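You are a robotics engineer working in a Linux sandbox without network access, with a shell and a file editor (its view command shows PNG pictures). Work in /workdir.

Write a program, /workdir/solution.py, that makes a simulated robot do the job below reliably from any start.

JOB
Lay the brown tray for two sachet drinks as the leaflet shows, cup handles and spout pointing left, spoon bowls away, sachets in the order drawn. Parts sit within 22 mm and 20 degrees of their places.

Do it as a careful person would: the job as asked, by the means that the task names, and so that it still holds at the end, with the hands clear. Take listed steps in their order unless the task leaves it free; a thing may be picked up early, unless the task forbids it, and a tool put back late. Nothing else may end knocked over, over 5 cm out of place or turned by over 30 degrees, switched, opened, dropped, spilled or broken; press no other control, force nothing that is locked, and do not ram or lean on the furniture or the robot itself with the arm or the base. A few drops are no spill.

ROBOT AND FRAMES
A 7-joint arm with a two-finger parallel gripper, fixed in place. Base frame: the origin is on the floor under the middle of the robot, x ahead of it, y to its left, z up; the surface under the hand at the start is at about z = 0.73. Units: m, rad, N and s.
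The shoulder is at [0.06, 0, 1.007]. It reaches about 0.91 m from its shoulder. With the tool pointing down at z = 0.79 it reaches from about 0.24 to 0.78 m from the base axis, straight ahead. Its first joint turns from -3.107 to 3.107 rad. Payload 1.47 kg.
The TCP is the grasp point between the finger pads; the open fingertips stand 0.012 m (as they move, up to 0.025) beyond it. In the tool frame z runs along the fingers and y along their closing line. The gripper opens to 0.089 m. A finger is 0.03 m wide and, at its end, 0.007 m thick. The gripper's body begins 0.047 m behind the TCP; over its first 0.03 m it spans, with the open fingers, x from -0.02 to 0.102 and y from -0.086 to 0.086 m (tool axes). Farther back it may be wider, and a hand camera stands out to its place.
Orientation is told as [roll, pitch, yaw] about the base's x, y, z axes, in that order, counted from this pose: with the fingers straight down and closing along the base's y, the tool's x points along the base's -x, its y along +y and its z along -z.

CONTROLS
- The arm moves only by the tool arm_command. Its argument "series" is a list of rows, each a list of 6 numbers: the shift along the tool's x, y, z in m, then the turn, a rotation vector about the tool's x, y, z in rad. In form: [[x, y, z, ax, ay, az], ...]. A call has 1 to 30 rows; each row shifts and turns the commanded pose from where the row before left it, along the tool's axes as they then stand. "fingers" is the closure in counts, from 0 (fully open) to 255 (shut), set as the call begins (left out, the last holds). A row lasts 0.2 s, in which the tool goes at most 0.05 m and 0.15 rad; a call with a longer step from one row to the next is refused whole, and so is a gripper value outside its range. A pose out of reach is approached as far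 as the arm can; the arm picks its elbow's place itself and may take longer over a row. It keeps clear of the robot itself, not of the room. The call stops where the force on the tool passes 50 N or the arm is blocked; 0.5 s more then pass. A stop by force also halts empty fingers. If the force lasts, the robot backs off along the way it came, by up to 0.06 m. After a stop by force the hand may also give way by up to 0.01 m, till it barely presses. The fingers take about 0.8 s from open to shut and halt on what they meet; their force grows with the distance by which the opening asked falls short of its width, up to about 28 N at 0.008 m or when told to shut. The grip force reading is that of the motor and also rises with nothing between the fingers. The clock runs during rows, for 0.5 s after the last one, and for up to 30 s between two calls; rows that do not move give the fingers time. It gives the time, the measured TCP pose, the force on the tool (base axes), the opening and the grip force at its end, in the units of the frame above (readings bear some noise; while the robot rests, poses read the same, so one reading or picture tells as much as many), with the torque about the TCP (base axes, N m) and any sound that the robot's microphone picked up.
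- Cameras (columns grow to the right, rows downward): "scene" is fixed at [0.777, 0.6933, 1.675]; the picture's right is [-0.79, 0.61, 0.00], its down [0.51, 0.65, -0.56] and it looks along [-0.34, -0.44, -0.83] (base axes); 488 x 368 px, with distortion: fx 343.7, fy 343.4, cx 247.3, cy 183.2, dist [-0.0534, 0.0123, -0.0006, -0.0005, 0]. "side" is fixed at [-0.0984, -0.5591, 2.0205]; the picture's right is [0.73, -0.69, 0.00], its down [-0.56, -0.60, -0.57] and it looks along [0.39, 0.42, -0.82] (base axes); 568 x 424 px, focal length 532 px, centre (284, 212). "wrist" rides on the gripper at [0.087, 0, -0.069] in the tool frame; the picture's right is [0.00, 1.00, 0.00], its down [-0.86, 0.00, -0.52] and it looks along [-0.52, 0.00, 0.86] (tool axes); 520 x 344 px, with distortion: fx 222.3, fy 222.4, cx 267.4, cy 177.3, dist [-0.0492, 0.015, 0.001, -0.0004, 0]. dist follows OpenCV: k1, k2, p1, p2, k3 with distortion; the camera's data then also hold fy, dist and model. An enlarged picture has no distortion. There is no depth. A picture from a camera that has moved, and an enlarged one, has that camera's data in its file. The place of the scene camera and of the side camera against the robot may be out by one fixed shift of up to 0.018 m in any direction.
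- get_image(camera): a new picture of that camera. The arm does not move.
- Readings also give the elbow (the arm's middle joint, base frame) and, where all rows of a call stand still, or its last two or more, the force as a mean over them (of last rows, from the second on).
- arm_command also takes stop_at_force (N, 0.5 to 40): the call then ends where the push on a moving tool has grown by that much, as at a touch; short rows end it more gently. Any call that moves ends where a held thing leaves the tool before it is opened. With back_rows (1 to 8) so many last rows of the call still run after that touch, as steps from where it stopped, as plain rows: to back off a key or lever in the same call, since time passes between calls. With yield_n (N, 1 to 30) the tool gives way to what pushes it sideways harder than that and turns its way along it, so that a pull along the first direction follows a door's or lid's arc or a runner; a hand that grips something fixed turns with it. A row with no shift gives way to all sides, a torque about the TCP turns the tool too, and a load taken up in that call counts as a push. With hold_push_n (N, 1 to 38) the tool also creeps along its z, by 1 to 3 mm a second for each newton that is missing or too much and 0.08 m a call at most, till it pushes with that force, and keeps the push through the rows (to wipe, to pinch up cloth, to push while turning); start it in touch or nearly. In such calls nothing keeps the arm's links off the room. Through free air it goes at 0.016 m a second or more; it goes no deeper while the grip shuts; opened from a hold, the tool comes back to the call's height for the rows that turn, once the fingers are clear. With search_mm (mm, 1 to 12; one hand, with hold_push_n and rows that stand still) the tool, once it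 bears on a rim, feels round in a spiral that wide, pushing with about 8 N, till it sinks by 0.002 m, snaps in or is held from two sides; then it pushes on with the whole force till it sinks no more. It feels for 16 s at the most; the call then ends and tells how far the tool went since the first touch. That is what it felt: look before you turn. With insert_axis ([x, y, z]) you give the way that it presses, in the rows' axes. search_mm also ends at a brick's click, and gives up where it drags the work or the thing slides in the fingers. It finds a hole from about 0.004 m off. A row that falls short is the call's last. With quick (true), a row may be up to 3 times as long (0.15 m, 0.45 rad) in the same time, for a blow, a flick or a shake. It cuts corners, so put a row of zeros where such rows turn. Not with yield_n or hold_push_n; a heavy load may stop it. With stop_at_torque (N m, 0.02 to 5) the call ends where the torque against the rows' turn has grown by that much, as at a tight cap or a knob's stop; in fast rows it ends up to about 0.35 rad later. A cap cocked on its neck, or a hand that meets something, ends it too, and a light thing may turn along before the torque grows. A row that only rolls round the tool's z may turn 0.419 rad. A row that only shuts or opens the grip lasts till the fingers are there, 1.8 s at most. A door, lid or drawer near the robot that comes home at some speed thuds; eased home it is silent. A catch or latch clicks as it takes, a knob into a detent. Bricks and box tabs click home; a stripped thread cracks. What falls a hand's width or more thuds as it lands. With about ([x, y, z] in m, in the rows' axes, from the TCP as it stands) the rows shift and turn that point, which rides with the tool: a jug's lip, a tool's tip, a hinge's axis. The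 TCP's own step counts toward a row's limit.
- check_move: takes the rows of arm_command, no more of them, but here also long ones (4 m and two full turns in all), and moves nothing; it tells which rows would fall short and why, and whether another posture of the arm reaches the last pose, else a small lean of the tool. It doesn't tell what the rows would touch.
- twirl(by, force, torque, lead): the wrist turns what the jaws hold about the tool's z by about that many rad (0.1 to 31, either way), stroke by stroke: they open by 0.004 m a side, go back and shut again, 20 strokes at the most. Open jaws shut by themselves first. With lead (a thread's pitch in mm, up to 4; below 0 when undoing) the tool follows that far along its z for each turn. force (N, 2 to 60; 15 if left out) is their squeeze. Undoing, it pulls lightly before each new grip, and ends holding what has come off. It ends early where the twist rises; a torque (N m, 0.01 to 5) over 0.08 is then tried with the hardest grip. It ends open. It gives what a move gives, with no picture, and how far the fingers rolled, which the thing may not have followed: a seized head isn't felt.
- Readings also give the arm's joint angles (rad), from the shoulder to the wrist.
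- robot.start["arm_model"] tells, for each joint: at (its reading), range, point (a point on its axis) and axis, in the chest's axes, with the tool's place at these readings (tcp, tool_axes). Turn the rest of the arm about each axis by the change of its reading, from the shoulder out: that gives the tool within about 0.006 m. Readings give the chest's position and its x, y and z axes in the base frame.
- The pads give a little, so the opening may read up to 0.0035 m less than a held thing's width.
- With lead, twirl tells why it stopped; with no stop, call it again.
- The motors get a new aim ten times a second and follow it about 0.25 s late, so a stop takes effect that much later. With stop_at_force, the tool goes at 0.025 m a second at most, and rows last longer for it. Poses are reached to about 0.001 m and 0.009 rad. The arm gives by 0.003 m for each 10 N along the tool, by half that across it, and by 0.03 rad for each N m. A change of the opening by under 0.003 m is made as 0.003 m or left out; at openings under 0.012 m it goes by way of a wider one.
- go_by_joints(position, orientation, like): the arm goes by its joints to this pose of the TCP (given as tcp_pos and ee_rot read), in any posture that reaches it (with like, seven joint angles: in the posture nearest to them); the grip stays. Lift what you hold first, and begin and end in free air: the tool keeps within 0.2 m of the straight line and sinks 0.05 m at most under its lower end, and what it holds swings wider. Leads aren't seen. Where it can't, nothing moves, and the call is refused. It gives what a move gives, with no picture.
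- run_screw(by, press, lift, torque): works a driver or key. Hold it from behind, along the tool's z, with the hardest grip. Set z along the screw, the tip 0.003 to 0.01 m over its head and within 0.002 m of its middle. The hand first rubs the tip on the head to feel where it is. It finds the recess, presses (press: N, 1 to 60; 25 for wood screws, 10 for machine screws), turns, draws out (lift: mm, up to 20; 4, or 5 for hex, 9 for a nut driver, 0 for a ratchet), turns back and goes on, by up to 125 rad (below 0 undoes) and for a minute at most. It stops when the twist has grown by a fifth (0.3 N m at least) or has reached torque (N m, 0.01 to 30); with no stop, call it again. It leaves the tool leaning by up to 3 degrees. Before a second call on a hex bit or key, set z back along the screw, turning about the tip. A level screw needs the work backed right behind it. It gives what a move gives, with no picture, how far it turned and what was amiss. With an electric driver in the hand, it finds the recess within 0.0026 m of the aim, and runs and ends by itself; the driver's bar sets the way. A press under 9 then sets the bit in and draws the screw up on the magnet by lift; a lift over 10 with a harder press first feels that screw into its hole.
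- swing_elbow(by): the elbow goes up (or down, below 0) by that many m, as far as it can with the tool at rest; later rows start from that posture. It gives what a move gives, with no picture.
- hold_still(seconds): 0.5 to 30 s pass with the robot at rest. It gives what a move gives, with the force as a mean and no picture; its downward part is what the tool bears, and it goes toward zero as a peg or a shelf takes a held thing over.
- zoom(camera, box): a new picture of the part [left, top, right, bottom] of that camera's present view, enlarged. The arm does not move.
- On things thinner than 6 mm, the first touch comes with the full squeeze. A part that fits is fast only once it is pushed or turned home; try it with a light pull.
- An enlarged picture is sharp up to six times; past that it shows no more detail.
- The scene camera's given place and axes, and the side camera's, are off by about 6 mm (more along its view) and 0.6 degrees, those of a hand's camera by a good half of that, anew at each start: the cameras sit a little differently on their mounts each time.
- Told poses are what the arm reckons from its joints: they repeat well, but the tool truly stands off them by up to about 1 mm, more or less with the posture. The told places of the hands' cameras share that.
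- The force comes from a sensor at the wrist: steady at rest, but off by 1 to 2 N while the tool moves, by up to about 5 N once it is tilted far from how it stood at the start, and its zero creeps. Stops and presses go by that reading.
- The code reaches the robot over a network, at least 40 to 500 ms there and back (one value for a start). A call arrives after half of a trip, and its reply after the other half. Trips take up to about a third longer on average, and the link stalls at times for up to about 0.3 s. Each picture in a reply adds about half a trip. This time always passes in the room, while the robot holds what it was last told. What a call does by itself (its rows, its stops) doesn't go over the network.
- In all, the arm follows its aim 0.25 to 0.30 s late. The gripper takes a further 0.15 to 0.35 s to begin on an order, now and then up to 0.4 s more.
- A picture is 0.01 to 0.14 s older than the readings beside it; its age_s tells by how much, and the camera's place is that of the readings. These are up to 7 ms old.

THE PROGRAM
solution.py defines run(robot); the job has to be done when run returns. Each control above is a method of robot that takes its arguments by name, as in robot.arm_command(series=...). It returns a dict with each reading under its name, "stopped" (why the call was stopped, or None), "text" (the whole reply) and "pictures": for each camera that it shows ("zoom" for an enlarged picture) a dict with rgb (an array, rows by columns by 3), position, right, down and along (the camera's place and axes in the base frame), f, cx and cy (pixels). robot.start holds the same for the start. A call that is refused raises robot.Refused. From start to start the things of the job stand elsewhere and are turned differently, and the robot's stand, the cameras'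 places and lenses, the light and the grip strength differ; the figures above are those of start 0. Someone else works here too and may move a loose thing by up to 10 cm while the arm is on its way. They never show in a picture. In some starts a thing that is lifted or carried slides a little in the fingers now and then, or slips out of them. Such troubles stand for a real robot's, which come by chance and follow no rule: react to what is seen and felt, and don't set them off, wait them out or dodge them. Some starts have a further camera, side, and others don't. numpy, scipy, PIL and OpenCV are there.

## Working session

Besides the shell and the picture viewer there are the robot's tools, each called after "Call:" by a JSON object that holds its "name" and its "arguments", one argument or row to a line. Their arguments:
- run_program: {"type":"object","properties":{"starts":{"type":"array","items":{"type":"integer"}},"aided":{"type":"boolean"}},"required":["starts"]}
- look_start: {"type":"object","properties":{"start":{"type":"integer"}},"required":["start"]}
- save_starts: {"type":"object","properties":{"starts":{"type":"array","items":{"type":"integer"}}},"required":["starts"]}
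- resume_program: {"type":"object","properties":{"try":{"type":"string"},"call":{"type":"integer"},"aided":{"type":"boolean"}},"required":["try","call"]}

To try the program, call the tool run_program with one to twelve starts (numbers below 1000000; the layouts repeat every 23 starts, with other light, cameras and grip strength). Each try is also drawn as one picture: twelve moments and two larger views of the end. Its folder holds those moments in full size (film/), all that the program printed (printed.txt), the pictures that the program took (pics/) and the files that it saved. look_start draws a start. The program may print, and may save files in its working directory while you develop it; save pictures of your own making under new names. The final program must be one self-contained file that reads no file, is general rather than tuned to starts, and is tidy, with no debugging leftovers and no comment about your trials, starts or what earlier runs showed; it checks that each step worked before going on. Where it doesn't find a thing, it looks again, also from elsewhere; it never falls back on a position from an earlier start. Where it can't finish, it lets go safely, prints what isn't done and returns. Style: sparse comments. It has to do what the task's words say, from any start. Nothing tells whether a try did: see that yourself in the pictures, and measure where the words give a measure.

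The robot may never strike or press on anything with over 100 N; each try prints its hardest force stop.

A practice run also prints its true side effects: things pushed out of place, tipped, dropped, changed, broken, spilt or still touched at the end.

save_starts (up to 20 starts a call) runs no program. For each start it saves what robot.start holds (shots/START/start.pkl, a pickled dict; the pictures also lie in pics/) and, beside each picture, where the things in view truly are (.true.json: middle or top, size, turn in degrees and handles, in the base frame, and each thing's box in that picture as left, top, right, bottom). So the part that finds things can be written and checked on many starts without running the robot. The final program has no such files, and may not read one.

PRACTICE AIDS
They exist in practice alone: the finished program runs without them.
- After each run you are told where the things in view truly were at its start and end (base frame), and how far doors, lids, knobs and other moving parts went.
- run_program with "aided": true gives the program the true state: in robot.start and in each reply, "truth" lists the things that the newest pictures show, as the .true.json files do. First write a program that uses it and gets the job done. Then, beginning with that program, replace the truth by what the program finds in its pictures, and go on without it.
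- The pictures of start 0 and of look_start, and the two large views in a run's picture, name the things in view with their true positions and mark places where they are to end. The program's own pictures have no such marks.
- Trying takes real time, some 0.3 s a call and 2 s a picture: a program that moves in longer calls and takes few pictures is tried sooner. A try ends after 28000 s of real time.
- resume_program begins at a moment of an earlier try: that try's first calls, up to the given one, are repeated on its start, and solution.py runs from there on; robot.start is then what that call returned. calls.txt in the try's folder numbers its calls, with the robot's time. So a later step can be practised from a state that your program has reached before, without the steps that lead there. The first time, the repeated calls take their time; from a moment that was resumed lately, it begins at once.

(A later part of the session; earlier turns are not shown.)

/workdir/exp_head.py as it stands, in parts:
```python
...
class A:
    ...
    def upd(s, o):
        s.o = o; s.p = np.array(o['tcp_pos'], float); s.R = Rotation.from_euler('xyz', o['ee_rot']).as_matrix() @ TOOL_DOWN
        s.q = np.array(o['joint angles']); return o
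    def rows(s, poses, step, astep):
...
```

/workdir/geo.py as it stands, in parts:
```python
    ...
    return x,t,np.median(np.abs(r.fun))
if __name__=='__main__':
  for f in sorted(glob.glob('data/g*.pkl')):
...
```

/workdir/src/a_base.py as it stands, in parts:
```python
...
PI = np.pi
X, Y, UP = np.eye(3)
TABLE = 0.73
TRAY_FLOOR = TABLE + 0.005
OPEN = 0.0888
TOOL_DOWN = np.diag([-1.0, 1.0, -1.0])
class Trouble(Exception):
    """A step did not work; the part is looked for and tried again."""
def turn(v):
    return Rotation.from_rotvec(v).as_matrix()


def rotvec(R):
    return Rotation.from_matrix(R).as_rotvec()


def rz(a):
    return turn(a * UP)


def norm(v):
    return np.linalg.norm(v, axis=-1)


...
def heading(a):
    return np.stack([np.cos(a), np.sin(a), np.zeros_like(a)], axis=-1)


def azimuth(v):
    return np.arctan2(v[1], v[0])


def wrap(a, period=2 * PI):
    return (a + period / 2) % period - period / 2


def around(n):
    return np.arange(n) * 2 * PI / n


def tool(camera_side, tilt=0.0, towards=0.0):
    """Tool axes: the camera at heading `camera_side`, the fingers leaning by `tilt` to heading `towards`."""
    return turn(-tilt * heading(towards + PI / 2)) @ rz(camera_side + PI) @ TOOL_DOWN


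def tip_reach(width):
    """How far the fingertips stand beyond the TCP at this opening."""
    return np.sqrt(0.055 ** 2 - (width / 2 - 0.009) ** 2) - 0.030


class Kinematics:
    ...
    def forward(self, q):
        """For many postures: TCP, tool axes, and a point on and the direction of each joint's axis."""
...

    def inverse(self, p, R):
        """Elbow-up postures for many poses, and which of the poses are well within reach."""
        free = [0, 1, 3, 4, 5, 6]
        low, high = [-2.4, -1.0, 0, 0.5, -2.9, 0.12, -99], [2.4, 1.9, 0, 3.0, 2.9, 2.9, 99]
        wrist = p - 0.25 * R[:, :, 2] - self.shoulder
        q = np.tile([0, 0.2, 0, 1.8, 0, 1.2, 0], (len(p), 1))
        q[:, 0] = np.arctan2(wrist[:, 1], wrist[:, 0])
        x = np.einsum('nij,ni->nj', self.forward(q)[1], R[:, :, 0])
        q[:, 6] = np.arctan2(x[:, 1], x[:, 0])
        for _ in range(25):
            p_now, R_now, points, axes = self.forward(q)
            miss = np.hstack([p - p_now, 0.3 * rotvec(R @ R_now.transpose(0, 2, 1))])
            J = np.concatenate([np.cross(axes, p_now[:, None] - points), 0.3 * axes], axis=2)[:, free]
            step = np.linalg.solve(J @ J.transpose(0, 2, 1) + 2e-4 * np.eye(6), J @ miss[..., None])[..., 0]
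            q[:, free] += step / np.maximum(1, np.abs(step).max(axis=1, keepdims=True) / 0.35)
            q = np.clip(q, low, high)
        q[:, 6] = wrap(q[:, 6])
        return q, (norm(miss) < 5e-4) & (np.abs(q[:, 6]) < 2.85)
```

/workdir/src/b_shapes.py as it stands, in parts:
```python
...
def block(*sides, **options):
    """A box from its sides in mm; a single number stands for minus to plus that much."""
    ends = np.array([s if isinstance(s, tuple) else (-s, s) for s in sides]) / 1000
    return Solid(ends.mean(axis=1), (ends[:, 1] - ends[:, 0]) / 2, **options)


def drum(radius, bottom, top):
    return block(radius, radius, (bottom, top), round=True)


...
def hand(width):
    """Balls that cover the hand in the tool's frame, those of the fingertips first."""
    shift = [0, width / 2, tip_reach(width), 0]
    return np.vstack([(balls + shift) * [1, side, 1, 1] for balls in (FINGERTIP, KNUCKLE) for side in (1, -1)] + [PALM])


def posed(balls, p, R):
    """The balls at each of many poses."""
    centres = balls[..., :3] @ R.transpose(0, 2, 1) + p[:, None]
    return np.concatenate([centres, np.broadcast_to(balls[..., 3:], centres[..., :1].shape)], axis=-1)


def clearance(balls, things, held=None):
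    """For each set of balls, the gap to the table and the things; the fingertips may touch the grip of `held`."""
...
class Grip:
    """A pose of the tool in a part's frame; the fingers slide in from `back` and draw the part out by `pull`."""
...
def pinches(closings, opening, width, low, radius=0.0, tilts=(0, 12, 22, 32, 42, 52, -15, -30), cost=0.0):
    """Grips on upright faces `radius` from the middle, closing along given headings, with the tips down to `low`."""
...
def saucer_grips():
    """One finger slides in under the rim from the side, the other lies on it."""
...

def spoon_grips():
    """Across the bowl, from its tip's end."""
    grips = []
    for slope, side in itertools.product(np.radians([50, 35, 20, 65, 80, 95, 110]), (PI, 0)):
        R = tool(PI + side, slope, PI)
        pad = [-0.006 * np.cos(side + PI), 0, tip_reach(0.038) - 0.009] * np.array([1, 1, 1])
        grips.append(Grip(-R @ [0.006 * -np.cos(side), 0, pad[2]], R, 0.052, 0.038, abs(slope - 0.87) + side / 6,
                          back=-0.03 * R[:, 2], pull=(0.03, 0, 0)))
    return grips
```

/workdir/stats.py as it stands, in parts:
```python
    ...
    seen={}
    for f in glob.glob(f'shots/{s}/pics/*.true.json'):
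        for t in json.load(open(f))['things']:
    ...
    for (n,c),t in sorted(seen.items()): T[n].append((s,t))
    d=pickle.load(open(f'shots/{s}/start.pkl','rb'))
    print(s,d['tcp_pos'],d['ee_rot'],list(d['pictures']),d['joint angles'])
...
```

```bash
cd /workdir && python3 - <<'E'
s=open('src/b_shapes.py').read()
i=s.index('def spoon_grips():')
s=s[:i]+'''def spoon_grips():
    """Across the bowl, from beyond its tip."""
    grips = []
    for slope, (side, cost) in itertools.product(np.radians([50, 35, 20, 65, 80, 95, 110]), ((PI, 0), (0, 0.6))):
        R = tool(side, slope, PI)
        p = 0.006 * np.array([-np.cos(slope), 0, np.sin(slope)]) - (tip_reach(0.038) - 0.009) * R[:, 2]
        grips.append(Grip(p, R, 0.052, 0.038, cost + abs(slope - 0.87), back=-0.03 * R[:, 2], pull=(0.03, 0, 0)))
    return grips
'''
open('src/b_shapes.py','w').write(s)
E
cat > src/c_kinds.py <<'E'


# The things of the job. A thing's frame sits in the middle of its foot, a spoon's in the middle of its bowl.

@dataclass(eq=False)
class Kind:
    name: str
    solids: list
    looks: list
    turns: int = 1
    grips: list = ()
    sag: float = 0.0

    def __post_init__(self):
        self.extent = max(norm(np.abs(s.middle) + s.half) for s in self.solids)
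        self.top = max(s.middle[2] + s.half[2] for s in self.solids)


@dataclass(eq=False)
class Thing:
    kind: Kind
    p: np.ndarray
    R: np.ndarray
    score: float = 0.0

    @property
    def yaw(self):
        return azimuth(self.R[:, 0])

    def world(self, points):
        return np.asarray(points) @ self.R.T + self.p

    def local(self, points):
        return (points - self.p) @ self.R


ROUND = 24
SPOON_HANDLE = 0.145
KNOB_GRIPS = pinches(range(0, 180, 15), 0.036, 0.015, 0.0135)

TRAY = Kind('tray', [block((-146, -137), 225, (0, 20)), block((137, 146), 225, (0, 20)),
                     block(145, (-226, -217), (0, 20)), block(145, (217, 226), (0, 20))], [], 2)
LEAFLET = Kind('leaflet', [block((0, 90), 215, (0, 300), lean=0.47), block((90, 200), 215, (0, 260))], [])
BEAKER = Kind('spoon beaker', [drum(42, 0, 100)], [], ROUND)
HOLDER = Kind('sachet holder', [block(37, 50, (0, 32))], [], 2)
SPOON = Kind('spoon', [block(30, 19, (-9, 3)), block((-146, -30), 7, (-6, 6))], [], 1, spoon_grips())
SAUCER = Kind('saucer', [drum(73, 0, 18)], [], ROUND, saucer_grips(), sag=0.05)
CUP = Kind('cup', [drum(47, 0, 60), block((45, 75), 8, (14, 56))], [], 1,
           pinches(range(60, 301, 20), 0.032, 0.007, 0.036, radius=0.0425, tilts=(0, 12, 22)))
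POT = Kind('pot', [drum(35, 0, 92), block((-72, -33), 5, (18, 86)), block((33, 66), 6, (40, 89))], [], 1,
           pinches(range(45, 136, 15), OPEN, 0.066, 0.062) + pinches(range(45, 136, 15), OPEN, 0.066, 0.073, cost=0.5))
POT_LID = Kind('pot lid', [drum(8, 11, 27), drum(34, 0, 10)], [], ROUND, KNOB_GRIPS)
BOWL = Kind('sugar bowl', [drum(29, 0, 55)], [], ROUND,
            pinches(range(0, 180, 15), 0.076, 0.058, 0.026) + pinches(range(0, 180, 15), 0.07, 0.058, 0.039, cost=0.6))
BOWL_LID = Kind('sugar lid', [drum(8, 11, 27), drum(29, 0, 10)], [], ROUND, KNOB_GRIPS)
RACK = Kind('rack', [block(37, 46, (0, 32))], [], 2,
            pinches([0], OPEN, 0.074, 0.009) + pinches([90], 0.057, 0.052, 0.023, cost=1.5))
SACHET = Kind('sachet', [block(33, 4.5, (0, 82))], [], 2, pinches([90], 0.022, 0.006, 0.054, tilts=(0, 12, 22, 32)))
E
cat > src/d_arm.py <<'E'


# Motion

class Arm:
    def __init__(self, robot):
        self.robot, self.model = robot, Kinematics(robot.start)
        self.read(robot.start)

    def read(self, reply):
        self.p, self.q = np.array(reply['tcp_pos']), np.array(reply['joint angles'])
        self.R = Rotation.from_euler('xyz', reply['ee_rot']).as_matrix() @ TOOL_DOWN
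        self.width = reply['width']
        return not reply.get('stopped')

    def move(self, points, axes=None, step=0.035, **options):
        """Goes straight from point to point; tells whether the tool got there."""
        rows, p, R = [], self.p, self.R
        for p_next, R_next in zip(points, [R] * len(points) if axes is None else axes):
            spin = rotvec(R.T @ R_next)
            n = int(max(norm(p_next - p) / step, norm(spin) / 0.13)) + 1
            rows += [np.r_[(p_next - p) @ R @ turn(spin * i / n), spin] / n for i in range(n)]
            p, R = p_next, R_next
        calls = np.array_split(np.array(rows), (len(rows) + 29) // 30)
        return all(self.read(self.robot.arm_command(series=series.tolist(), **options)) for series in calls)

    def feel(self, points, R, force=5, step=0.005):
        """Goes slowly and stops at a touch."""
        return self.move(points, [R] * len(points), step, stop_at_force=force)

    def grip(self, width):
        counts = int(np.interp(width, [0, 0.0192, 0.044, OPEN], [255, 200, 128, 0]))
        self.read(self.robot.arm_command(series=[[0] * 6] * 2, fingers=counts))

    def swing(self, q):
        (p,), (R,), _, _ = self.model.forward(q[None])
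        angles = Rotation.from_matrix(R @ TOOL_DOWN).as_euler('xyz')
        return self.read(self.robot.go_by_joints(position=p.tolist(), orientation=angles.tolist(), like=q.tolist()))

    def room(self, q, balls, things, held=None):
        """The clearance of the hand and the forearm in many postures."""
        p, R, joints, _ = self.model.forward(q)
        forearm = np.linspace(joints[:, 3], joints[:, 5], 6, axis=1)
        forearm = np.concatenate([forearm, np.full((len(q), 6, 1), 0.07)], axis=2)
        return clearance(np.concatenate([posed(balls, p, R), forearm], axis=1), things, held)

    def rate(self, paths, R, balls, things, held=None):
        """For many short paths: a cost that grows as reach and room get tight, and the first postures."""
        n, k = paths.shape[:2]
        ends = self.model.inverse(paths[:, [0, -1]].reshape(-1, 3), np.repeat(R, 2, axis=0))
        q, reached = ends[0].reshape(n, 2, 7), ends[1].reshape(n, 2).all(axis=1)
        good = np.nonzero(reached & (np.abs(q[:, 0] - q[:, 1]).max(axis=1) < 1.2) & (q[..., 1].min(axis=1) > -0.6))[0]
        balls = np.broadcast_to(balls, (n, *balls.shape[-2:]))[good]
        gap = self.room(q[good, 1], balls, things, held)
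        for i in range(k - 1):
            gap = np.minimum(gap, clearance(posed(balls, paths[good, i], R[good]), things, held))
        cost = np.full(n, np.inf)
        cost[good] = np.where(gap > 0, 3 * np.maximum(0, 1 - gap / 0.008) ** 2, np.inf) - 10 * gap
        return cost + 0.1 * np.abs(q[:, 0, 6]) + 0.2 * np.abs(q[:, 0, 4]), q[:, 0]

    def travel(self, q, things):
        """Swings the empty hand to a posture, drawing the arm in on the way where that keeps it clear."""
        balls = hand(self.width)
        wanted = min(0.025, self.room(np.array([self.q, q]), balls, things).min() - 0.003)
        for tuck, stops in itertools.product((0, 0.15, 0.3, 0.5, 0.8), ([(self.q + q) / 2], [self.q, q])):
            stops = [np.r_[s[0], max(s[1] - tuck, min(s[1], -0.4)), s[2:]] for s in stops] if tuck else []
            way = np.linspace([self.q, *stops], [*stops, q], 25).reshape(-1, 7)
            if self.room(way, balls, things).min() > wanted:
                break
        else:
            raise Trouble('no free way for the hand')
        if not all(self.swing(stop) for stop in [*stops, q]):
            raise Trouble('the arm was stopped on its way')

    def carry_way(self, start, R_start, end, R_end, balls, things):
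        """A low and free way for a held part that turns it about the vertical; None if there is none."""
        change = Rotation.from_matrix(R_end @ R_start.T).as_quat()
        twist = wrap(2 * np.arctan2(change[2], change[3]))
        rest = rotvec(R_start.T @ rz(-twist) @ R_end)
        share = np.linspace(0, 1, 21)
        flat = np.array([start, end]) * [1, 1, 0]
        middle = flat.mean(axis=0)
        vias = [[middle], [[0.42, middle[1], 0]], [[0.5, start[1], 0]], [[0.45, start[1], 0], [0.45, end[1], 0]]]
        spins = (twist, twist - np.copysign(2 * PI, twist))
        for rise in (0.04, 0.07, 0.1, 0.13, 0.16, 0.2):
            for via, spin in itertools.product(vias, spins):
                corners = np.vstack([flat[0], via, flat[1]]) + (max(start[2], end[2]) + rise) * UP
                run = np.r_[0, np.cumsum(norm(np.diff(corners, axis=0)) + 1e-4)]
                points = np.column_stack([np.interp(share * run[-1], run, c) for c in corners.T])
                axes = turn(np.outer(share, spin * UP)) @ R_start @ turn(np.outer(share, rest))
                if clearance(posed(balls, points, axes), things).min() < 0.014:
                    continue
                q, reached = self.model.inverse(points, axes)
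                if reached.all() and np.abs(np.diff(q, axis=0)).max() < 0.6 and self.room(q, balls, things).min() > 0.01:
                    return points, axes
        return None
E
cat > src/f_plan.py <<'E'


# Choosing how to take a part and how to set it down

@dataclass
class Plan:
    grip: Grip
    posture: np.ndarray
    R: np.ndarray
    approach: np.ndarray
    pull: np.ndarray
    carry: tuple
    lower: np.ndarray
    leave: np.ndarray


def ways_down(kind, grip, goal):
    """Tool axes, the TCP's way from the first touch on, the way out of the open fingers, and a cost."""
    if kind is not SPOON:
        frames = goal.R @ turn(np.outer(around(kind.turns), UP))
        return [(F @ grip.R, [goal.p + F @ grip.p], F @ grip.back, 0.0) for F in frames]

    # The handle's end meets the tray first; the bowl then comes down on an arc, pivoting between the pads.
    slope, ways = np.arccos(-grip.R[2, 2]), []
    end = goal.world([-SPOON_HANDLE, 0, 0]) * [1, 1, 0] + (TRAY_FLOOR + 0.005) * UP
    for tilt in np.radians([48, 40, 32, 24, 16]):
        if 0 <= slope - tilt < 1.12:
            F = goal.R @ turn((tilt - slope) * Y)
            rises = np.linspace(max(slope - tilt, 0.06), 0.06, 8)
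            arc = end + SPOON_HANDLE * np.column_stack([np.cos(rises), 0 * rises, np.sin(rises)]) @ goal.R.T
            ways.append((F @ grip.R, arc + F @ grip.p, np.zeros(3), slope - tilt))
    return ways


def make_plan(arm, part, goal, things):
    kind, grips = part.kind, part.kind.grips
    others = [t for t in things if t is not part]
    R = part.R @ np.array([g.R for g in grips])
    spots, backs = part.world([g.p for g in grips]), np.array([g.back for g in grips]) @ part.R.T
    hands = np.array([hand(g.opening) for g in grips])
    outside = spots + backs
    hover = outside + np.maximum(0.05, HOVER - outside[:, 2:]) * UP
    approaches = np.stack([hover, (hover + outside) / 2, outside + 0.015 * UP, outside, spots], axis=1)
    costs, postures = arm.rate(approaches, R, hands, things, part)
    costs += [g.cost for g in grips] + 0.1 * np.abs(postures - arm.q).max(axis=1)

    usable = [i for i in np.argsort(costs) if np.isfinite(costs[i])]
    for first in range(0, len(usable), 10):
        options = [(i, *way) for i in usable[first:first + 10] for way in ways_down(kind, grips[i], goal)]
        if not options:
            continue
        index, R_down, lowers, outs, extra = map(np.array, zip(*options))
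        leaves = (lowers[:, -1] + outs)[:, None] + np.outer([0.002, 0.03, 0.07], UP)
        paths = np.concatenate([leaves[:, ::-1], lowers[:, :1], lowers[:, -1:]], axis=1)
        total, down = arm.rate(paths, R_down, hands[index], others)
        total += costs[index] + extra + 0.1 * np.abs(down - postures[index]).max(axis=1)
        for j in [j for j in np.argsort(total) if np.isfinite(total[j])][:6]:
            i = index[j]
            load = np.vstack([s.balls() for s in kind.solids])
            load = np.vstack([load, load - [0, 0, kind.sag, 0]])
            load[:, :3] = (load[:, :3] - grips[i].p) @ grips[i].R
            pull = spots[i] + part.R @ grips[i].pull
            carry = arm.carry_way(pull, R[i], lowers[j, 0], R_down[j], np.vstack([hand(grips[i].width), load]), others)
            if carry:
                return Plan(grips[i], postures[i], R[i], approaches[i], pull, carry, lowers[j], leaves[j])
    raise Trouble(f'no way to move the {kind.name}')
E
sed -i 's/^OPEN = 0.0888/HOVER = TABLE + 0.14\nOPEN = 0.0888/' src/a_base.py
cat > truthlib.py <<'E'
def from_truth(t):
    n=t['name']; c=np.array(t['centre'],float); yaw=np.radians(t.get('yaw',0)); 
    if 'foot_top_z' not in t: return None
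    foot=np.r_[c[:2],t['foot_top_z'][0]]
    if n=='spoon':
        e=np.radians(t['tilt']); 
        if t['tilt']<15: e=0.03
        d=heading(yaw); sg=1 if t['tilt']<90 else -1; el=e if sg>0 else PI-e
        ax=d*np.cos(el)+UP*np.sin(el); nn=sg*(-d*np.sin(el)+UP*np.cos(el))
        return Thing(SPOON,c+0.057*ax+0.002*nn,np.column_stack([ax,np.cross(nn,ax),nn]))
    if n=='serving tray': return Thing(TRAY,foot,rz(yaw+PI/2))
    if n=='leaflet': return Thing(LEAFLET,foot-0.0965*heading(yaw+PI/2),rz(yaw+PI/2))
    if n=='cup': return Thing(CUP,foot-0.0135*heading(yaw),rz(yaw))
    if n=='hot water pot': return Thing(POT,foot-0.0027*heading(yaw),rz(yaw+PI))
    if n.endswith(' sachet'):
        s=Thing(SACHET,foot,rz(yaw)); s.flavour=n.split()[0]; return s
    k={'saucer':SAUCER,'sachet rack':RACK,'pot lid':POT_LID,'sugar lid':BOWL_LID,'sugar bowl':BOWL,'spoon pot':BEAKER}.get(n)
    return Thing(k,foot,rz(yaw)) if k else None
E
cat > offplan.py <<'E'
import sys,pickle,json,glob,time
for f in ('a_base','b_shapes','c_kinds','d_arm','f_plan'): exec(open(f'src/{f}.py').read())
exec(open('truthlib.py').read())
np.set_printoptions(precision=2,suppress=True,linewidth=170)
def layout(s):
    seen={}
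    for f in glob.glob(f'shots/{s}/pics/*.true.json'):
        for t in json.load(open(f))['things']:
            if 'centre' in t: seen[(t['name'],tuple(t['centre']))]=t
    th=[x for x in map(from_truth,seen.values()) if x and abs(x.p[1])<0.72]
    of=lambda k:[t for t in th if t.kind is k]
    tray=of(TRAY)[0]
    if not of(LEAFLET): th.append(Thing(LEAFLET,tray.world([0.18,0,0]),rz(0.1)))
    if not of(BEAKER): sp=[t for t in of(SPOON) if t.R[2,2]>0][0]; th.append(Thing(BEAKER,np.r_[(sp.p-0.057*sp.R[:,0]-0.017*heading(sp.yaw))[:2],TABLE],np.eye(3)))
    m=np.mean([t.p for t in of(SACHET)],0); th.append(Thing(HOLDER,np.r_[m[:2],TABLE],rz(PI/2)))
    return th
class Fake:
    def __init__(s,st): s.start=st
if __name__=='__main__':
  for s in map(int,sys.argv[1:]):
    th=layout(s); arm=Arm(Fake(pickle.load(open(f'shots/{s}/start.pkl','rb')))); of=lambda k:sorted([t for t in th if t.kind is k],key=lambda t:-t.p[1])
    tray=of(TRAY)[0]; G=lambda k,u,v,z,yaw=0:Thing(k,tray.world([v/1e3,-u/1e3,z/1e3]),tray.R@rz(yaw))
    sp=sorted(of(SPOON),key=lambda t:-t.R[2,2]); sa=sorted(of(SACHET),key=lambda t:['orange','lemon','berry'].index(t.flavour))
    steps=[(sp[0],176,14,15),(sp[1],-34,14,15),(of(RACK),-143,86,5),(of(POT),45,88,5,PI/2),(of(BOWL),172,95,5),(of(SAUCER),-137,-58,5),(of(SAUCER)[1:],73,-58,5),(of(CUP),-137,-58,10,PI/2),(of(CUP)[1:],73,-58,10,PI/2),(of(BOWL_LID),172,95,54),(of(POT_LID),45,88,91)]+[(x,u,86,9) for x,u in zip(sa,(-175,-143,-111))]
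    out=[]; t0=time.time()
    for part,*g in steps:
        if isinstance(part,list):
            if not part: continue
            part=part[0]
        goal=G(part.kind,*g)
        try:
            p=make_plan(arm,part,goal,th); arm.q=p.posture
            gap=clearance(posed(hand(p.grip.opening),p.approach,np.array([p.R]*5)),th,part).min()
            gap2=clearance(posed(hand(p.grip.opening),p.lower,np.array([p.carry[1][-1]]*len(p.lower))),[t for t in th if t is not part]).min()
            out.append(f"{part.kind.name[:7]}:t{np.degrees(np.arccos(-p.R[2,2])):.0f},c{p.grip.cost:.1f},g{gap*1e3:.0f}/{gap2*1e3:.0f},h{p.carry[0][0,2]*100:.0f}")
        except Trouble as e: out.append(f'**{part.kind.name} FAIL**')
        part.p,part.R=goal.p,goal.R
    print(s,'%.0fs'%(time.time()-t0),' '.join(out))
E
python3 offplan.py 0 3 5 15
```

```text
0 4s **spoon FAIL** spoon:t72,c0.6,g17/16,h101 rack:tnan,c1.5,g28/35,h85 pot:t12,c0.2,g21/40,h86 sugar b:t12,c0.2,g20/18,h85 **saucer FAIL** saucer:t43,c0.6,g9/6,h87 cup:tnan,c0.0,g12/23,h84 cup:t0,c0.0,g12/23,h84 sugar l:t12,c0.2,g5/9,h87 pot lid:t32,c0.6,g5/9,h90 sachet:t0,c0.0,g4/26,h92 sachet:t0,c0.0,g5/4,h92 sachet:t0,c0.0,g13/5,h92
3 6s **spoon FAIL** **spoon FAIL** rack:t32,c0.6,g6/1,h97 pot:t22,c0.4,g14/40,h89 sugar b:t0,c0.0,g18/16,h85 **saucer FAIL** saucer:t43,c0.6,g9/6,h87 cup:t0,c0.0,g12/23,h84 cup:t0,c0.0,g12/23,h84 sugar l:t12,c0.2,g5/9,h87 pot lid:t0,c0.0,g4/8,h90 sachet:t12,c0.2,g4/26,h92 sachet:t0,c0.0,g5/5,h92 sachet:t0,c0.0,g13/4,h92
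5 5s spoon:t61,c1.0,g3/6,h99 spoon:t72,c0.6,g15/16,h101 rack:t0,c1.5,g28/20,h85 pot:tnan,c0.0,g8/40,h89 sugar b:t32,c0.6,g16/18,h86 **saucer FAIL** saucer:t43,c0.6,g9/6,h87 cup:t0,c0.0,g12/23,h84 cup:t0,c0.0,g12/23,h84 sugar l:t0,c0.0,g4/8,h86 pot lid:t12,c0.2,g5/9,h90 sachet:t22,c0.4,g4/27,h92 sachet:t0,c0.0,g5/4,h92 sachet:t12,c0.2,g14/4,h92
15 6s **spoon FAIL** spoon:t72,c0.6,g17/16,h98 rack:t42,c2.2,g4/36,h98 **pot FAIL** sugar b:t0,c0.0,g18/16,h85 **saucer FAIL** saucer:t43,c0.6,g9/6,h87 cup:t0,c0.0,g12/23,h84 cup:t0,c0.0,g12/23,h84 sugar l:t12,c0.2,g5/9,h87 pot lid:t12,c0.2,g5/9,h90 sachet:t12,c0.2,g4/26,h92 sachet:t0,c0.0,g5/5,h92 sachet:t0,c0.0,g13/4,h92/workdir/offplan.py:35: RuntimeWarning: invalid value encountered in arccos
  out.append(f"{part.kind.name[:7]}:t{np.degrees(np.arccos(-p.R[2,2])):.0f},c{p.grip.cost:.1f},g{gap*1e3:.0f}/{gap2*1e3:.0f},h{p.carry[0][0,2]*100:.0f}")
```

```bash
cd /workdir && cat > diag.py <<'E'
import offplan as O
from offplan import *
def diag(arm,part,goal,things):
    orig=Arm.rate
    def rate(self,paths,R,balls,things,held=None):
        c,q=orig(self,paths,R,balls,things,held)
        q2,ok=self.model.inverse(paths[:,-1],R); q1,ok1=self.model.inverse(paths[:,0],R)
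        gaps={t.kind.name+str(i):np.min([self.room(q2,balls,[t],held)]+[clearance(posed(balls,paths[:,k],R),[t],held) for k in range(paths.shape[1])],0) for i,t in enumerate(things)}
        print('  rate n',len(c),'reach',ok.sum(),(ok&ok1).sum(),'finite',np.isfinite(c).sum())
        worst=np.min(list(gaps.values()),0); idx=[i for i in np.argsort(-worst) if ok[i]][:5]
        for i in idx: print('     ',i,'z',R[i][:,2],'q',q2[i],ok1[i],{k:round(v[i]*1e3) for k,v in gaps.items() if v[i]<0.005})
        return c,q
    Arm.rate=rate
    try: make_plan(arm,part,goal,things)
    except Trouble as e: print(e)
    Arm.rate=orig
if __name__=='__main__':
  for s,kind,g in ((0,SPOON,(176,14,15)),(3,SPOON,(-34,14,15)),(0,SAUCER,(-137,-58,5)),(15,POT,(45,88,5,PI/2))):
    th=layout(s); arm=Arm(Fake(pickle.load(open(f'shots/{s}/start.pkl','rb')))); of=lambda k:sorted([t for t in th if t.kind is k],key=lambda t:-t.p[1])
    tray=of(TRAY)[0]; G=lambda k,u,v,z,yaw=0:Thing(k,tray.world([v/1e3,-u/1e3,z/1e3]),tray.R@rz(yaw))
    part=of(kind)[0] if kind is not SPOON else sorted(of(SPOON),key=lambda t:-t.R[2,2])[0 if s==0 else 1]
    if kind is not SPOON: th=[t for t in th if t.kind is not SPOON]
    print(s,kind.name); diag(arm,part,G(kind,*g),th)
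E
python3 diag.py
```

```text
0 spoon
  rate n 14 reach 3 3 finite 0
      8 z [ 0.33  0.39 -0.86] q [ 0.84  0.43  0.    2.    0.09  0.17 -0.11] True {'spoon6': -1}
      0 z [ 0.01  0.01 -1.  ] q [ 0.84  0.71  0.    1.32  0.    1.1  -0.03] True {'spoon6': -2}
      6 z [ 0.18  0.21 -0.96] q [ 0.84  0.52  0.    1.72  0.02  0.63 -0.05] True {'spoon6': -2}
no way to move the spoon
3 spoon
  rate n 14 reach 4 2 finite 2
      10 z [ 0.23 -0.39 -0.89] q [ 0.96  1.09  0.    0.69 -0.42  1.58 -1.09] False {}
      11 z [ 0.23 -0.39 -0.89] q [ 0.96  1.09  0.    0.69 -0.42  1.58  2.05] False {}
      12 z [ 0.1  -0.18 -0.98] q [ 0.87  0.88  0.    1.01 -0.2   1.32 -1.17] True {}
      13 z [ 0.1  -0.18 -0.98] q [ 0.87  0.88  0.    1.01 -0.2   1.32  1.97] True {}
  rate n 2 reach 1 1 finite 0
      1 z [-0.74  0.   -0.67] q [0.04 0.87 0.   1.44 0.03 1.68 0.03] True {'tray0': -27, 'saucer1': -4, 'cup2': -4, 'spoon3': -4, 'saucer4': -4, 'cup5': -4, 'rack6': -4, 'sachet7': -4, 'sachet8': -4, 'sachet9': -4, 'pot10': -4, 'pot lid11': -4, 'sugar bowl12': -4, 'sugar lid13': -4, 'leaflet14': -4, 'spoon beaker15': -4, 'sachet holder16': -4}
no way to move the spoon
0 saucer
  rate n 96 reach 68 64 finite 42
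      5 z [ 0.12 -0.67 -0.73] q [ 1.19  1.16  0.    0.88 -0.37  1.75  1.08] False {}
      15 z [ 0.44 -0.52 -0.73] q [ 1.31  0.8   0.    1.57 -0.61  1.32 -2.2 ] True {}
      13 z [ 0.44 -0.52 -0.73] q [ 1.31  0.8   0.    1.57 -0.61  1.32  0.94] True {}
      9 z [ 0.29 -0.62 -0.73] q [ 1.26  0.96  0.    1.26 -0.48  1.52  1.  ] True {}
      27 z [ 0.68 -0.06 -0.73] q [ 1.31  0.41  0.    2.28 -1.26  0.78 -2.23] True {}
  rate n 240 reach 230 200 finite 90
      2 z [ 0.2   0.74 -0.64] q [-0.11  0.18  0.    2.69  1.49  0.86 -1.21] True {}
      7 z [-0.66  0.38 -0.64] q [ 0.08  0.78  0.    1.63  0.45  1.52 -1.18] True {}
      6 z [-0.54  0.54 -0.64] q [-0.01  0.66  0.    1.85  0.58  1.37 -1.13] True {}
      29 z [-0.2   0.74 -0.64] q [-0.12  0.42  0.    2.29  0.93  1.09 -1.12] True {}
      31 z [-0.54  0.54 -0.64] q [-0.01  0.66  0.    1.85  0.58  1.37 -1.13] True {}
15 pot
  rate n 224 reach 58 54 finite 0
      33 z [ 0.15  0.14 -0.98] q [ 0.39  1.18  0.    0.69  0.09  1.08 -0.41] True {'leaflet13': -2}
      145 z [ 0.15  0.14 -0.98] q [ 0.39  1.18  0.    0.67  0.09  1.1  -0.4 ] False {'leaflet13': -2}
      46 z [ 0.19  0.18 -0.97] q [0.39 1.09 0.   0.87 0.12 0.94 2.71] True {'leaflet13': -4}
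      158 z [ 0.19  0.18 -0.97] q [0.39 1.08 0.   0.86 0.12 0.96 2.71] True {'leaflet13': -4}
      162 z [ 0.19  0.32 -0.93] q [ 0.36  1.01  0.    1.02  0.32  0.83 -0.85] True {'leaflet13': -7}
no way to move the pot
```

```bash
cd /workdir && python3 - <<'E'
s=open('src/a_base.py').read()
i=s.index('    def inverse(self, p, R):')
s=s[:i]+'''    def inverse(self, p, R):
        """Postures for many poses, and which poses are well within reach.

        The elbow stays up, and swings aside only where the last joint would come too near its stop.
        """
        low, high = [-2.4, -1.0, -1.0, 0.5, -2.9, 0.12, -99], [2.4, 1.9, 1.0, 3.0, 2.9, 2.9, 99]
        wrist = p - 0.25 * R[:, :, 2] - self.shoulder
        q = np.tile([0, 0.2, 0, 1.8, 0, 1.2, 0], (len(p), 1))
        q[:, 0] = np.arctan2(wrist[:, 1], wrist[:, 0])
        x = np.einsum('nij,ni->nj', self.forward(q)[1], R[:, :, 0])
        q[:, 6] = np.arctan2(x[:, 1], x[:, 0])
        for free, rounds in (([0, 1, 3, 4, 5, 6], 20), ([0, 1, 2, 3, 4, 5], 10)):
            for _ in range(rounds):
                p_now, R_now, points, axes = self.forward(q)
                miss = np.hstack([p - p_now, 0.3 * rotvec(R @ R_now.transpose(0, 2, 1))])
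                J = np.concatenate([np.cross(axes, p_now[:, None] - points), 0.3 * axes], axis=2)[:, free]
                step = np.linalg.solve(J @ J.transpose(0, 2, 1) + 2e-4 * np.eye(6), J @ miss[..., None])[..., 0]
                q[:, free] += step / np.maximum(1, np.abs(step).max(axis=1, keepdims=True) / 0.35)
                q = np.clip(q, low, high)
            q[:, 6] = np.clip(wrap(q[:, 6]), -2.95, 2.95)
        return q, norm(miss) < 5e-4
'''
open('src/a_base.py','w').write(s)
s=open('src/c_kinds.py').read()
s=s.replace("[block((0, 90), 215, (0, 300), lean=0.47), block((90, 200), 215, (0, 260))]","[block((0, 40), 211, (0, 298), lean=0.47), block((70, 195), 211, (0, 130)),\n                           block((125, 165), 211, (0, 255))]")
s=s.replace("[block(30, 19, (-9, 3)), block((-146, -30), 7, (-6, 6))]","[drum(19, -8, 2), block(30, 10, (-6, 2)), block((-146, -30), 6, (-5, 6))]")
open('src/c_kinds.py','w').write(s)
s=open('src/b_shapes.py').read()
s=s.replace("Grip(p, R, 0.052, 0.038","Grip(p, R, 0.05, 0.038")
open('src/b_shapes.py','w').write(s)
s=open('offplan.py').read()
s=s.replace("np.arccos(-p.R[2,2])","np.arccos(min(1,-p.R[2,2]))")
s=s.replace("    th=[x for x in map","""    for f in glob.glob('data/g*.pkl'):
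        if int(f[6:-4])%23==s:
            for t in pickle.load(open(f,'rb'))['things']:
                if t['name'] in ('leaflet','spoon pot'): seen[(t['name'],tuple(t['centre']))]=t
    th=[x for x in map""").replace("tray.world([0.18,0,0]),rz(0.1)","tray.world([0.19,0,0]),rz(0.0)")
open('offplan.py','w').write(s)
E
cat > diag2.py <<'E'
from offplan import *
s=0
th=layout(s); arm=Arm(Fake(pickle.load(open(f'shots/{s}/start.pkl','rb')))); of=lambda k:sorted([t for t in th if t.kind is k],key=lambda t:-t.p[1])
tray=of(TRAY)[0]; G=lambda k,u,v,z,yaw=0:Thing(k,tray.world([v/1e3,-u/1e3,z/1e3]),tray.R@rz(yaw))
th=[t for t in th if t.kind is not SPOON]
o=Arm.carry_way
def cw(self,a,Ra,b,Rb,balls,things):
    r=o(self,a,Ra,b,Rb,balls,things); q,ok=self.model.inverse(np.array([a,b,a+.1*UP,b+.1*UP]),np.array([Ra,Rb,Ra,Rb])); print(r is not None,q[0],q[1],ok); return r
Arm.carry_way=cw
make_plan(arm,of(SAUCER)[0],G(SAUCER,-137,-58,5),th)
E
python3 diag2.py; python3 offplan.py 0 3 5 15
```

```text
True [ 1.29  1.08 -0.    1.09 -0.53  1.68 -2.15] [ 0.17  0.89 -0.    1.42  0.33  1.65 -1.25] [ True  True  True  True]
0 5s **spoon FAIL** spoon:t72,c0.0,g15/14,h101 rack:t0,c1.5,g28/35,h85 pot:t12,c0.2,g21/40,h86 sugar b:t12,c0.2,g20/18,h85 **saucer FAIL** saucer:t43,c0.6,g9/8,h87 cup:t0,c0.0,g12/23,h84 cup:t0,c0.0,g12/23,h84 sugar l:t12,c0.2,g5/9,h87 pot lid:t32,c0.6,g5/9,h90 sachet:t0,c0.0,g4/26,h92 sachet:t0,c0.0,g5/4,h92 sachet:t0,c0.0,g13/5,h92
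3 7s spoon:t61,c1.0,g4/6,h99 **spoon FAIL** **rack FAIL** pot:t22,c0.4,g22/40,h89 sugar b:t0,c0.0,g18/16,h85 **saucer FAIL** saucer:t43,c0.6,g9/8,h87 cup:t0,c0.0,g12/23,h84 cup:t0,c0.0,g12/23,h84 sugar l:t12,c0.2,g5/9,h87 pot lid:t0,c0.0,g4/8,h90 sachet:t12,c0.2,g4/26,h92 sachet:t0,c0.0,g5/5,h92 sachet:t0,c0.0,g13/4,h92
5 10s spoon:t61,c1.0,g5/6,h99 spoon:t72,c0.6,g14/15,h101 rack:t0,c1.5,g28/35,h85 pot:t0,c0.0,g16/40,h89 sugar b:t32,c0.6,g16/18,h86 **saucer FAIL** saucer:t43,c0.6,g9/8,h87 cup:t0,c0.0,g12/23,h84 cup:t0,c0.0,g12/23,h84 sugar l:t0,c0.0,g4/8,h86 pot lid:t12,c0.2,g5/9,h90 sachet:t22,c0.4,g4/27,h92 sachet:t0,c0.0,g5/4,h92 sachet:t12,c0.2,g14/4,h92
15 9s spoon:t61,c1.0,g4/6,h99 spoon:t72,c0.0,g15/14,h98 rack:t42,c2.2,g4/36,h98 pot:t12,c0.2,g10/40,h89 sugar b:t0,c0.0,g18/16,h85 **saucer FAIL** saucer:t43,c0.6,g9/8,h87 cup:t0,c0.0,g12/23,h84 cup:t0,c0.0,g12/23,h84 sugar l:t12,c0.2,g5/9,h87 pot lid:t12,c0.2,g5/9,h90 sachet:t12,c0.2,g4/26,h92 sachet:t0,c0.0,g5/5,h92 sachet:t0,c0.0,g13/4,h92
```

```bash
cd /workdir && python3 - <<'E'
s=open('offplan.py').read()
d=open('diag.py').read()
d=d[d.index('def diag'):d.index("if __name__")]
d=d.replace("[:5]","[:4]").replace("if v[i]<0.005","if v[i]<min(0.005,floor[i]-1e-6)").replace("        worst=","        floor=np.min([clearance(posed(balls,paths[:,k],R),[],held) for k in range(paths.shape[1])],0)\n        worst=").replace("ok1[i],","ok1[i],'floor %.0f'%(floor[i]*1e3),")
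s=s.replace("if __name__",d+"import os\nif __name__")
s=s.replace("except Trouble as e: out.append(f'**{part.kind.name} FAIL**')","except Trouble as e:\n            out.append(f'**{part.kind.name} FAIL**')\n            if os.environ.get('D'): print(part.kind.name); diag(arm,part,goal,th)")
open('offplan.py','w').write(s)
E
D=1 python3 offplan.py 0 3 2>&1 | cut -c1-200 | awk '!/^      /||c++<60'
```

```text
spoon
  rate n 14 reach 6 6 finite 0
      9 z [ 0.33  0.39 -0.86] q [ 0.92  0.43 -0.07  2.    0.19  0.17  2.95] True floor 40 {'spoon6': 0}
      8 z [ 0.33  0.39 -0.86] q [ 0.84  0.43 -0.    2.    0.09  0.17 -0.11] True floor 40 {'spoon6': 0}
      1 z [ 0.01  0.01 -1.  ] q [ 1.11  0.75 -0.4   1.31  0.3   1.13  2.95] True floor 40 {'spoon6': 0}
      0 z [ 0.01  0.01 -1.  ] q [ 0.84  0.71 -0.    1.32  0.    1.1  -0.03] True floor 40 {'spoon6': 0}
no way to move the spoon
saucer
  rate n 96 reach 68 64 finite 42
      7 z [ 0.12 -0.67 -0.73] q [ 1.19  1.17  0.    0.88 -0.37  1.75 -2.07] False floor 9 {}
      15 z [ 0.44 -0.52 -0.73] q [ 1.31  0.8   0.    1.57 -0.61  1.32 -2.2 ] True floor 9 {}
      13 z [ 0.44 -0.52 -0.73] q [ 1.31  0.8   0.    1.57 -0.61  1.32  0.94] True floor 9 {}
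      29 z [ 0.67  0.12 -0.73] q [ 1.23  0.31 -0.    2.44 -1.62  0.64  0.97] True floor 9 {}
  rate n 240 reach 230 200 finite 0
      1 z [ 0.54  0.54 -0.64] q [ 0.17 -0.02 -0.    2.96  2.4   0.71  1.75] False floor 14 {'tray0': -2}
      19 z [ 0.54 -0.54 -0.64] q [ 1.06  0.36 -0.    2.39 -1.03  1.03  1.13] True floor 14 {'tray0': -2}
      24 z [ 0.54  0.54 -0.64] q [ 0.17 -0.02 -0.    2.96  2.4   0.71  1.75] False floor 14 {'tray0': -2}
      42 z [ 0.54 -0.54 -0.64] q [ 1.06  0.36  0.    2.39 -1.03  1.03  1.13] True floor 14 {'tray0': -2}
  rate n 240 reach 230 200 finite 0
      239 z [ 0.34  0.59 -0.73] q [ 0.11  0.02 -0.    2.83  1.88  0.62  1.98] True floor 14 {'spoon5': 0}
      169 z [ 0.34  0.59 -0.73] q [ 0.11  0.02 -0.    2.83  1.88  0.62  1.98] True floor 14 {'spoon5': 0}
      146 z [ 0.34  0.59 -0.73] q [0.11 0.02 0.   2.83 1.88 0.62 1.98] True floor 14 {'spoon5': 0}
      192 z [ 0.34  0.59 -0.73] q [0.11 0.02 0.   2.83 1.88 0.62 1.98] True floor 14 {'spoon5': 0}
  rate n 240 reach 230 200 finite 0
      167 z [ 0.34  0.59 -0.73] q [ 0.11  0.02  0.    2.83  1.88  0.62 -1.16] True floor 14 {'spoon5': 0}
      22 z [ 0.34  0.59 -0.73] q [0.11 0.02 0.   2.83 1.88 0.62 1.98] True floor 14 {'spoon5': 0}
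      214 z [ 0.34  0.59 -0.73] q [ 0.11  0.02 -0.    2.83  1.88  0.62 -1.16] True floor 14 {'spoon5': 0}
      45 z [ 0.34  0.59 -0.73] q [ 0.11  0.02 -0.    2.83  1.88  0.62  1.98] True floor 14 {'spoon5': 0}
  rate n 240 reach 230 200 finite 0
      160 z [ 0.34  0.59 -0.73] q [ 0.11  0.02  0.    2.83  1.88  0.62 -1.16] True floor 14 {'spoon5': 0}
      89 z [ 0.34  0.59 -0.73] q [ 0.11  0.02 -0.    2.83  1.88  0.62  1.98] True floor 14 {'spoon5': 0}
      206 z [ 0.34  0.59 -0.73] q [ 0.11  0.02 -0.    2.83  1.88  0.62 -1.16] True floor 14 {'spoon5': 0}
      65 z [ 0.34  0.59 -0.73] q [ 0.11  0.02 -0.    2.83  1.88  0.62 -1.16] True floor 14 {'spoon5': 0}
  rate n 48 reach 46 40 finite 0
      38 z [ 0.34  0.59 -0.73] q [0.11 0.02 0.   2.83 1.88 0.62 1.98] True floor 14 {'spoon5': 0}
      15 z [ 0.34  0.59 -0.73] q [ 0.11  0.02 -0.    2.83  1.88  0.62  1.98] True floor 14 {'spoon5': 0}
      28 z [-0.   -0.68 -0.73] q [ 0.86  0.63 -0.    1.83 -0.48  1.32  1.14] True floor 14 {'tray0': -1}
      5 z [-0.   -0.68 -0.73] q [ 0.86  0.63  0.    1.83 -0.48  1.32  1.14] True floor 14 {'tray0': -1}
no way to move the saucer
0 8s **spoon FAIL** spoon:t72,c0.0,g15/14,h101 rack:t0,c1.5,g28/35,h85 pot:t12,c0.2,g21/40,h86 sugar b:t12,c0.2,g20/18,h85 **saucer FAIL** saucer:t43,c0.6,g9/8,h87 cup:t0,c0.0,g12/23,h84 cup:t0,c0.0,g
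spoon
  rate n 14 reach 4 2 finite 2
      13 z [ 0.1  -0.18 -0.98] q [ 0.87  0.88  0.    1.01 -0.2   1.32  1.97] True floor 40 {}
      12 z [ 0.1  -0.18 -0.98] q [ 0.87  0.88 -0.    1.01 -0.2   1.32 -1.17] True floor 40 {}
      10 z [ 0.23 -0.39 -0.89] q [ 0.96  1.09  0.    0.69 -0.42  1.58 -1.09] False floor 40 {}
      11 z [ 0.23 -0.39 -0.89] q [ 0.96  1.09  0.    0.69 -0.42  1.58  2.05] False floor 40 {}
  rate n 2 reach 2 2 finite 1
      0 z [-0.74  0.   -0.67] q [-0.22  0.91  0.36  1.43 -0.18  1.69 -2.95] True floor 14 {}
      1 z [-0.74  0.   -0.67] q [0.04 0.87 0.   1.44 0.03 1.68 0.03] True floor -4 {'tray0': -27}
no way to move the spoon
rack
  rate n 32 reach 3 3 finite 0
      11 z [ 0.51 -0.13 -0.85] q [-0.42  1.27  0.    0.84  0.2   0.48 -0.32] True floor 21 {'leaflet16': -4}
      12 z [ 0.65 -0.16 -0.74] q [-0.39  1.21 -0.    1.05  0.54  0.18 -0.64] True floor 20 {'sachet8': -10, 'leaflet16': -6}
      7 z [ 0.49 -0.12 -0.87] q [-0.42  1.3  -0.    0.76  0.16  0.56  2.85] True floor 21 {'sachet8': -25, 'sachet10': 3, 'leaflet16': -4, 'sachet holder17': -5}
no way to move the rack
saucer
  rate n 96 reach 88 78 finite 39
      1 z [-0.07 -0.68 -0.73] q [ 1.06  0.96 -0.    1.24 -0.27  1.64  1.25] True floor 9 {}
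      3 z [-0.07 -0.68 -0.73] q [ 1.06  0.96 -0.    1.24 -0.27  1.64 -1.89] True floor 9 {}
      13 z [ 0.43 -0.53 -0.73] q [ 1.28  0.61  0.    1.91 -0.65  1.19  1.02] True floor 9 {}
      11 z [ 0.28 -0.62 -0.73] q [ 1.22  0.73 -0.    1.68 -0.51  1.35 -2.07] True floor 9 {}
  rate n 240 reach 210 190 finite 0
      0 z [ 0.54  0.54 -0.64] q [-0.08 -0.03 -0.    2.97  2.12  0.76  1.79] False floor 14 {'tray0': -2}
      18 z [ 0.54 -0.54 -0.64] q [ 0.98  0.27  0.    2.53 -1.13  0.98  1.17] True floor 14 {'tray0': -2}
      41 z [ 0.54 -0.54 -0.64] q [ 0.98  0.27 -0.    2.53 -1.13  0.98  1.17] True floor 14 {'tray0': -2}
      47 z [ 0.54  0.54 -0.64] q [-0.08 -0.03 -0.    2.97  2.12  0.76  1.79] False floor 14 {'tray0': -2}
  rate n 240 reach 222 190 finite 0
      149 z [ 0.34  0.59 -0.73] q [-0.11  0.02  0.    2.84  1.66  0.68 -1.14] True floor 14 {'spoon5': 0}
      100 z [ 0.34  0.59 -0.73] q [-0.11  0.02 -0.    2.84  1.66  0.68  2.  ] True floor 14 {'spoon5': 0}
      169 z [ 0.34  0.59 -0.73] q [-0.11  0.02 -0.    2.84  1.66  0.68  2.  ] True floor 14 {'spoon5': 0}
      220 z [ 0.34  0.59 -0.73] q [-0.11  0.02  0.    2.84  1.66  0.68 -1.14] True floor 14 {'spoon5': 0}
  rate n 240 reach 226 190 finite 0
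      239 z [ 0.34  0.59 -0.73] q [-0.11  0.02  0.    2.84  1.66  0.68 -1.14] True floor 14 {'spoon5': 0}
      23 z [ 0.34  0.59 -0.73] q [-0.11  0.02 -0.    2.84  1.66  0.68  2.  ] True floor 14 {'spoon5': 0}
      46 z [ 0.34  0.59 -0.73] q [-0.11  0.02  0.    2.84  1.66  0.68  2.  ] True floor 14 {'spoon5': 0}
      69 z [ 0.34  0.59 -0.73] q [-0.11  0.02 -0.    2.84  1.66  0.68  2.  ] True floor 14 {'spoon5': 0}
  rate n 216 reach 203 171 finite 0
      22 z [ 0.34  0.59 -0.73] q [-0.11  0.02 -0.    2.84  1.66  0.68 -1.14] True floor 14 {'spoon5': 0}
      45 z [ 0.34  0.59 -0.73] q [-0.11  0.02  0.    2.84  1.66  0.68 -1.14] True floor 14 {'spoon5': 0}
      156 z [ 0.34  0.59 -0.73] q [-0.11  0.02 -0.    2.84  1.66  0.68  2.  ] True floor 14 {'spoon5': 0}
      132 z [ 0.34  0.59 -0.73] q [-0.11  0.02  0.    2.84  1.66  0.68 -1.14] True floor 14 {'spoon5': 0}
no way to move the saucer
3 11s spoon:t61,c1.0,g4/6,h99 **spoon FAIL** **rack FAIL** pot:t22,c0.4,g22/40,h89 sugar b:t0,c0.0,g18/16,h85 **saucer FAIL** saucer:t43,c0.6,g9/8,h87 cup:t0,c0.0,g12/23,h84 cup:t0,c0.0,g12/23,h84 sug
```

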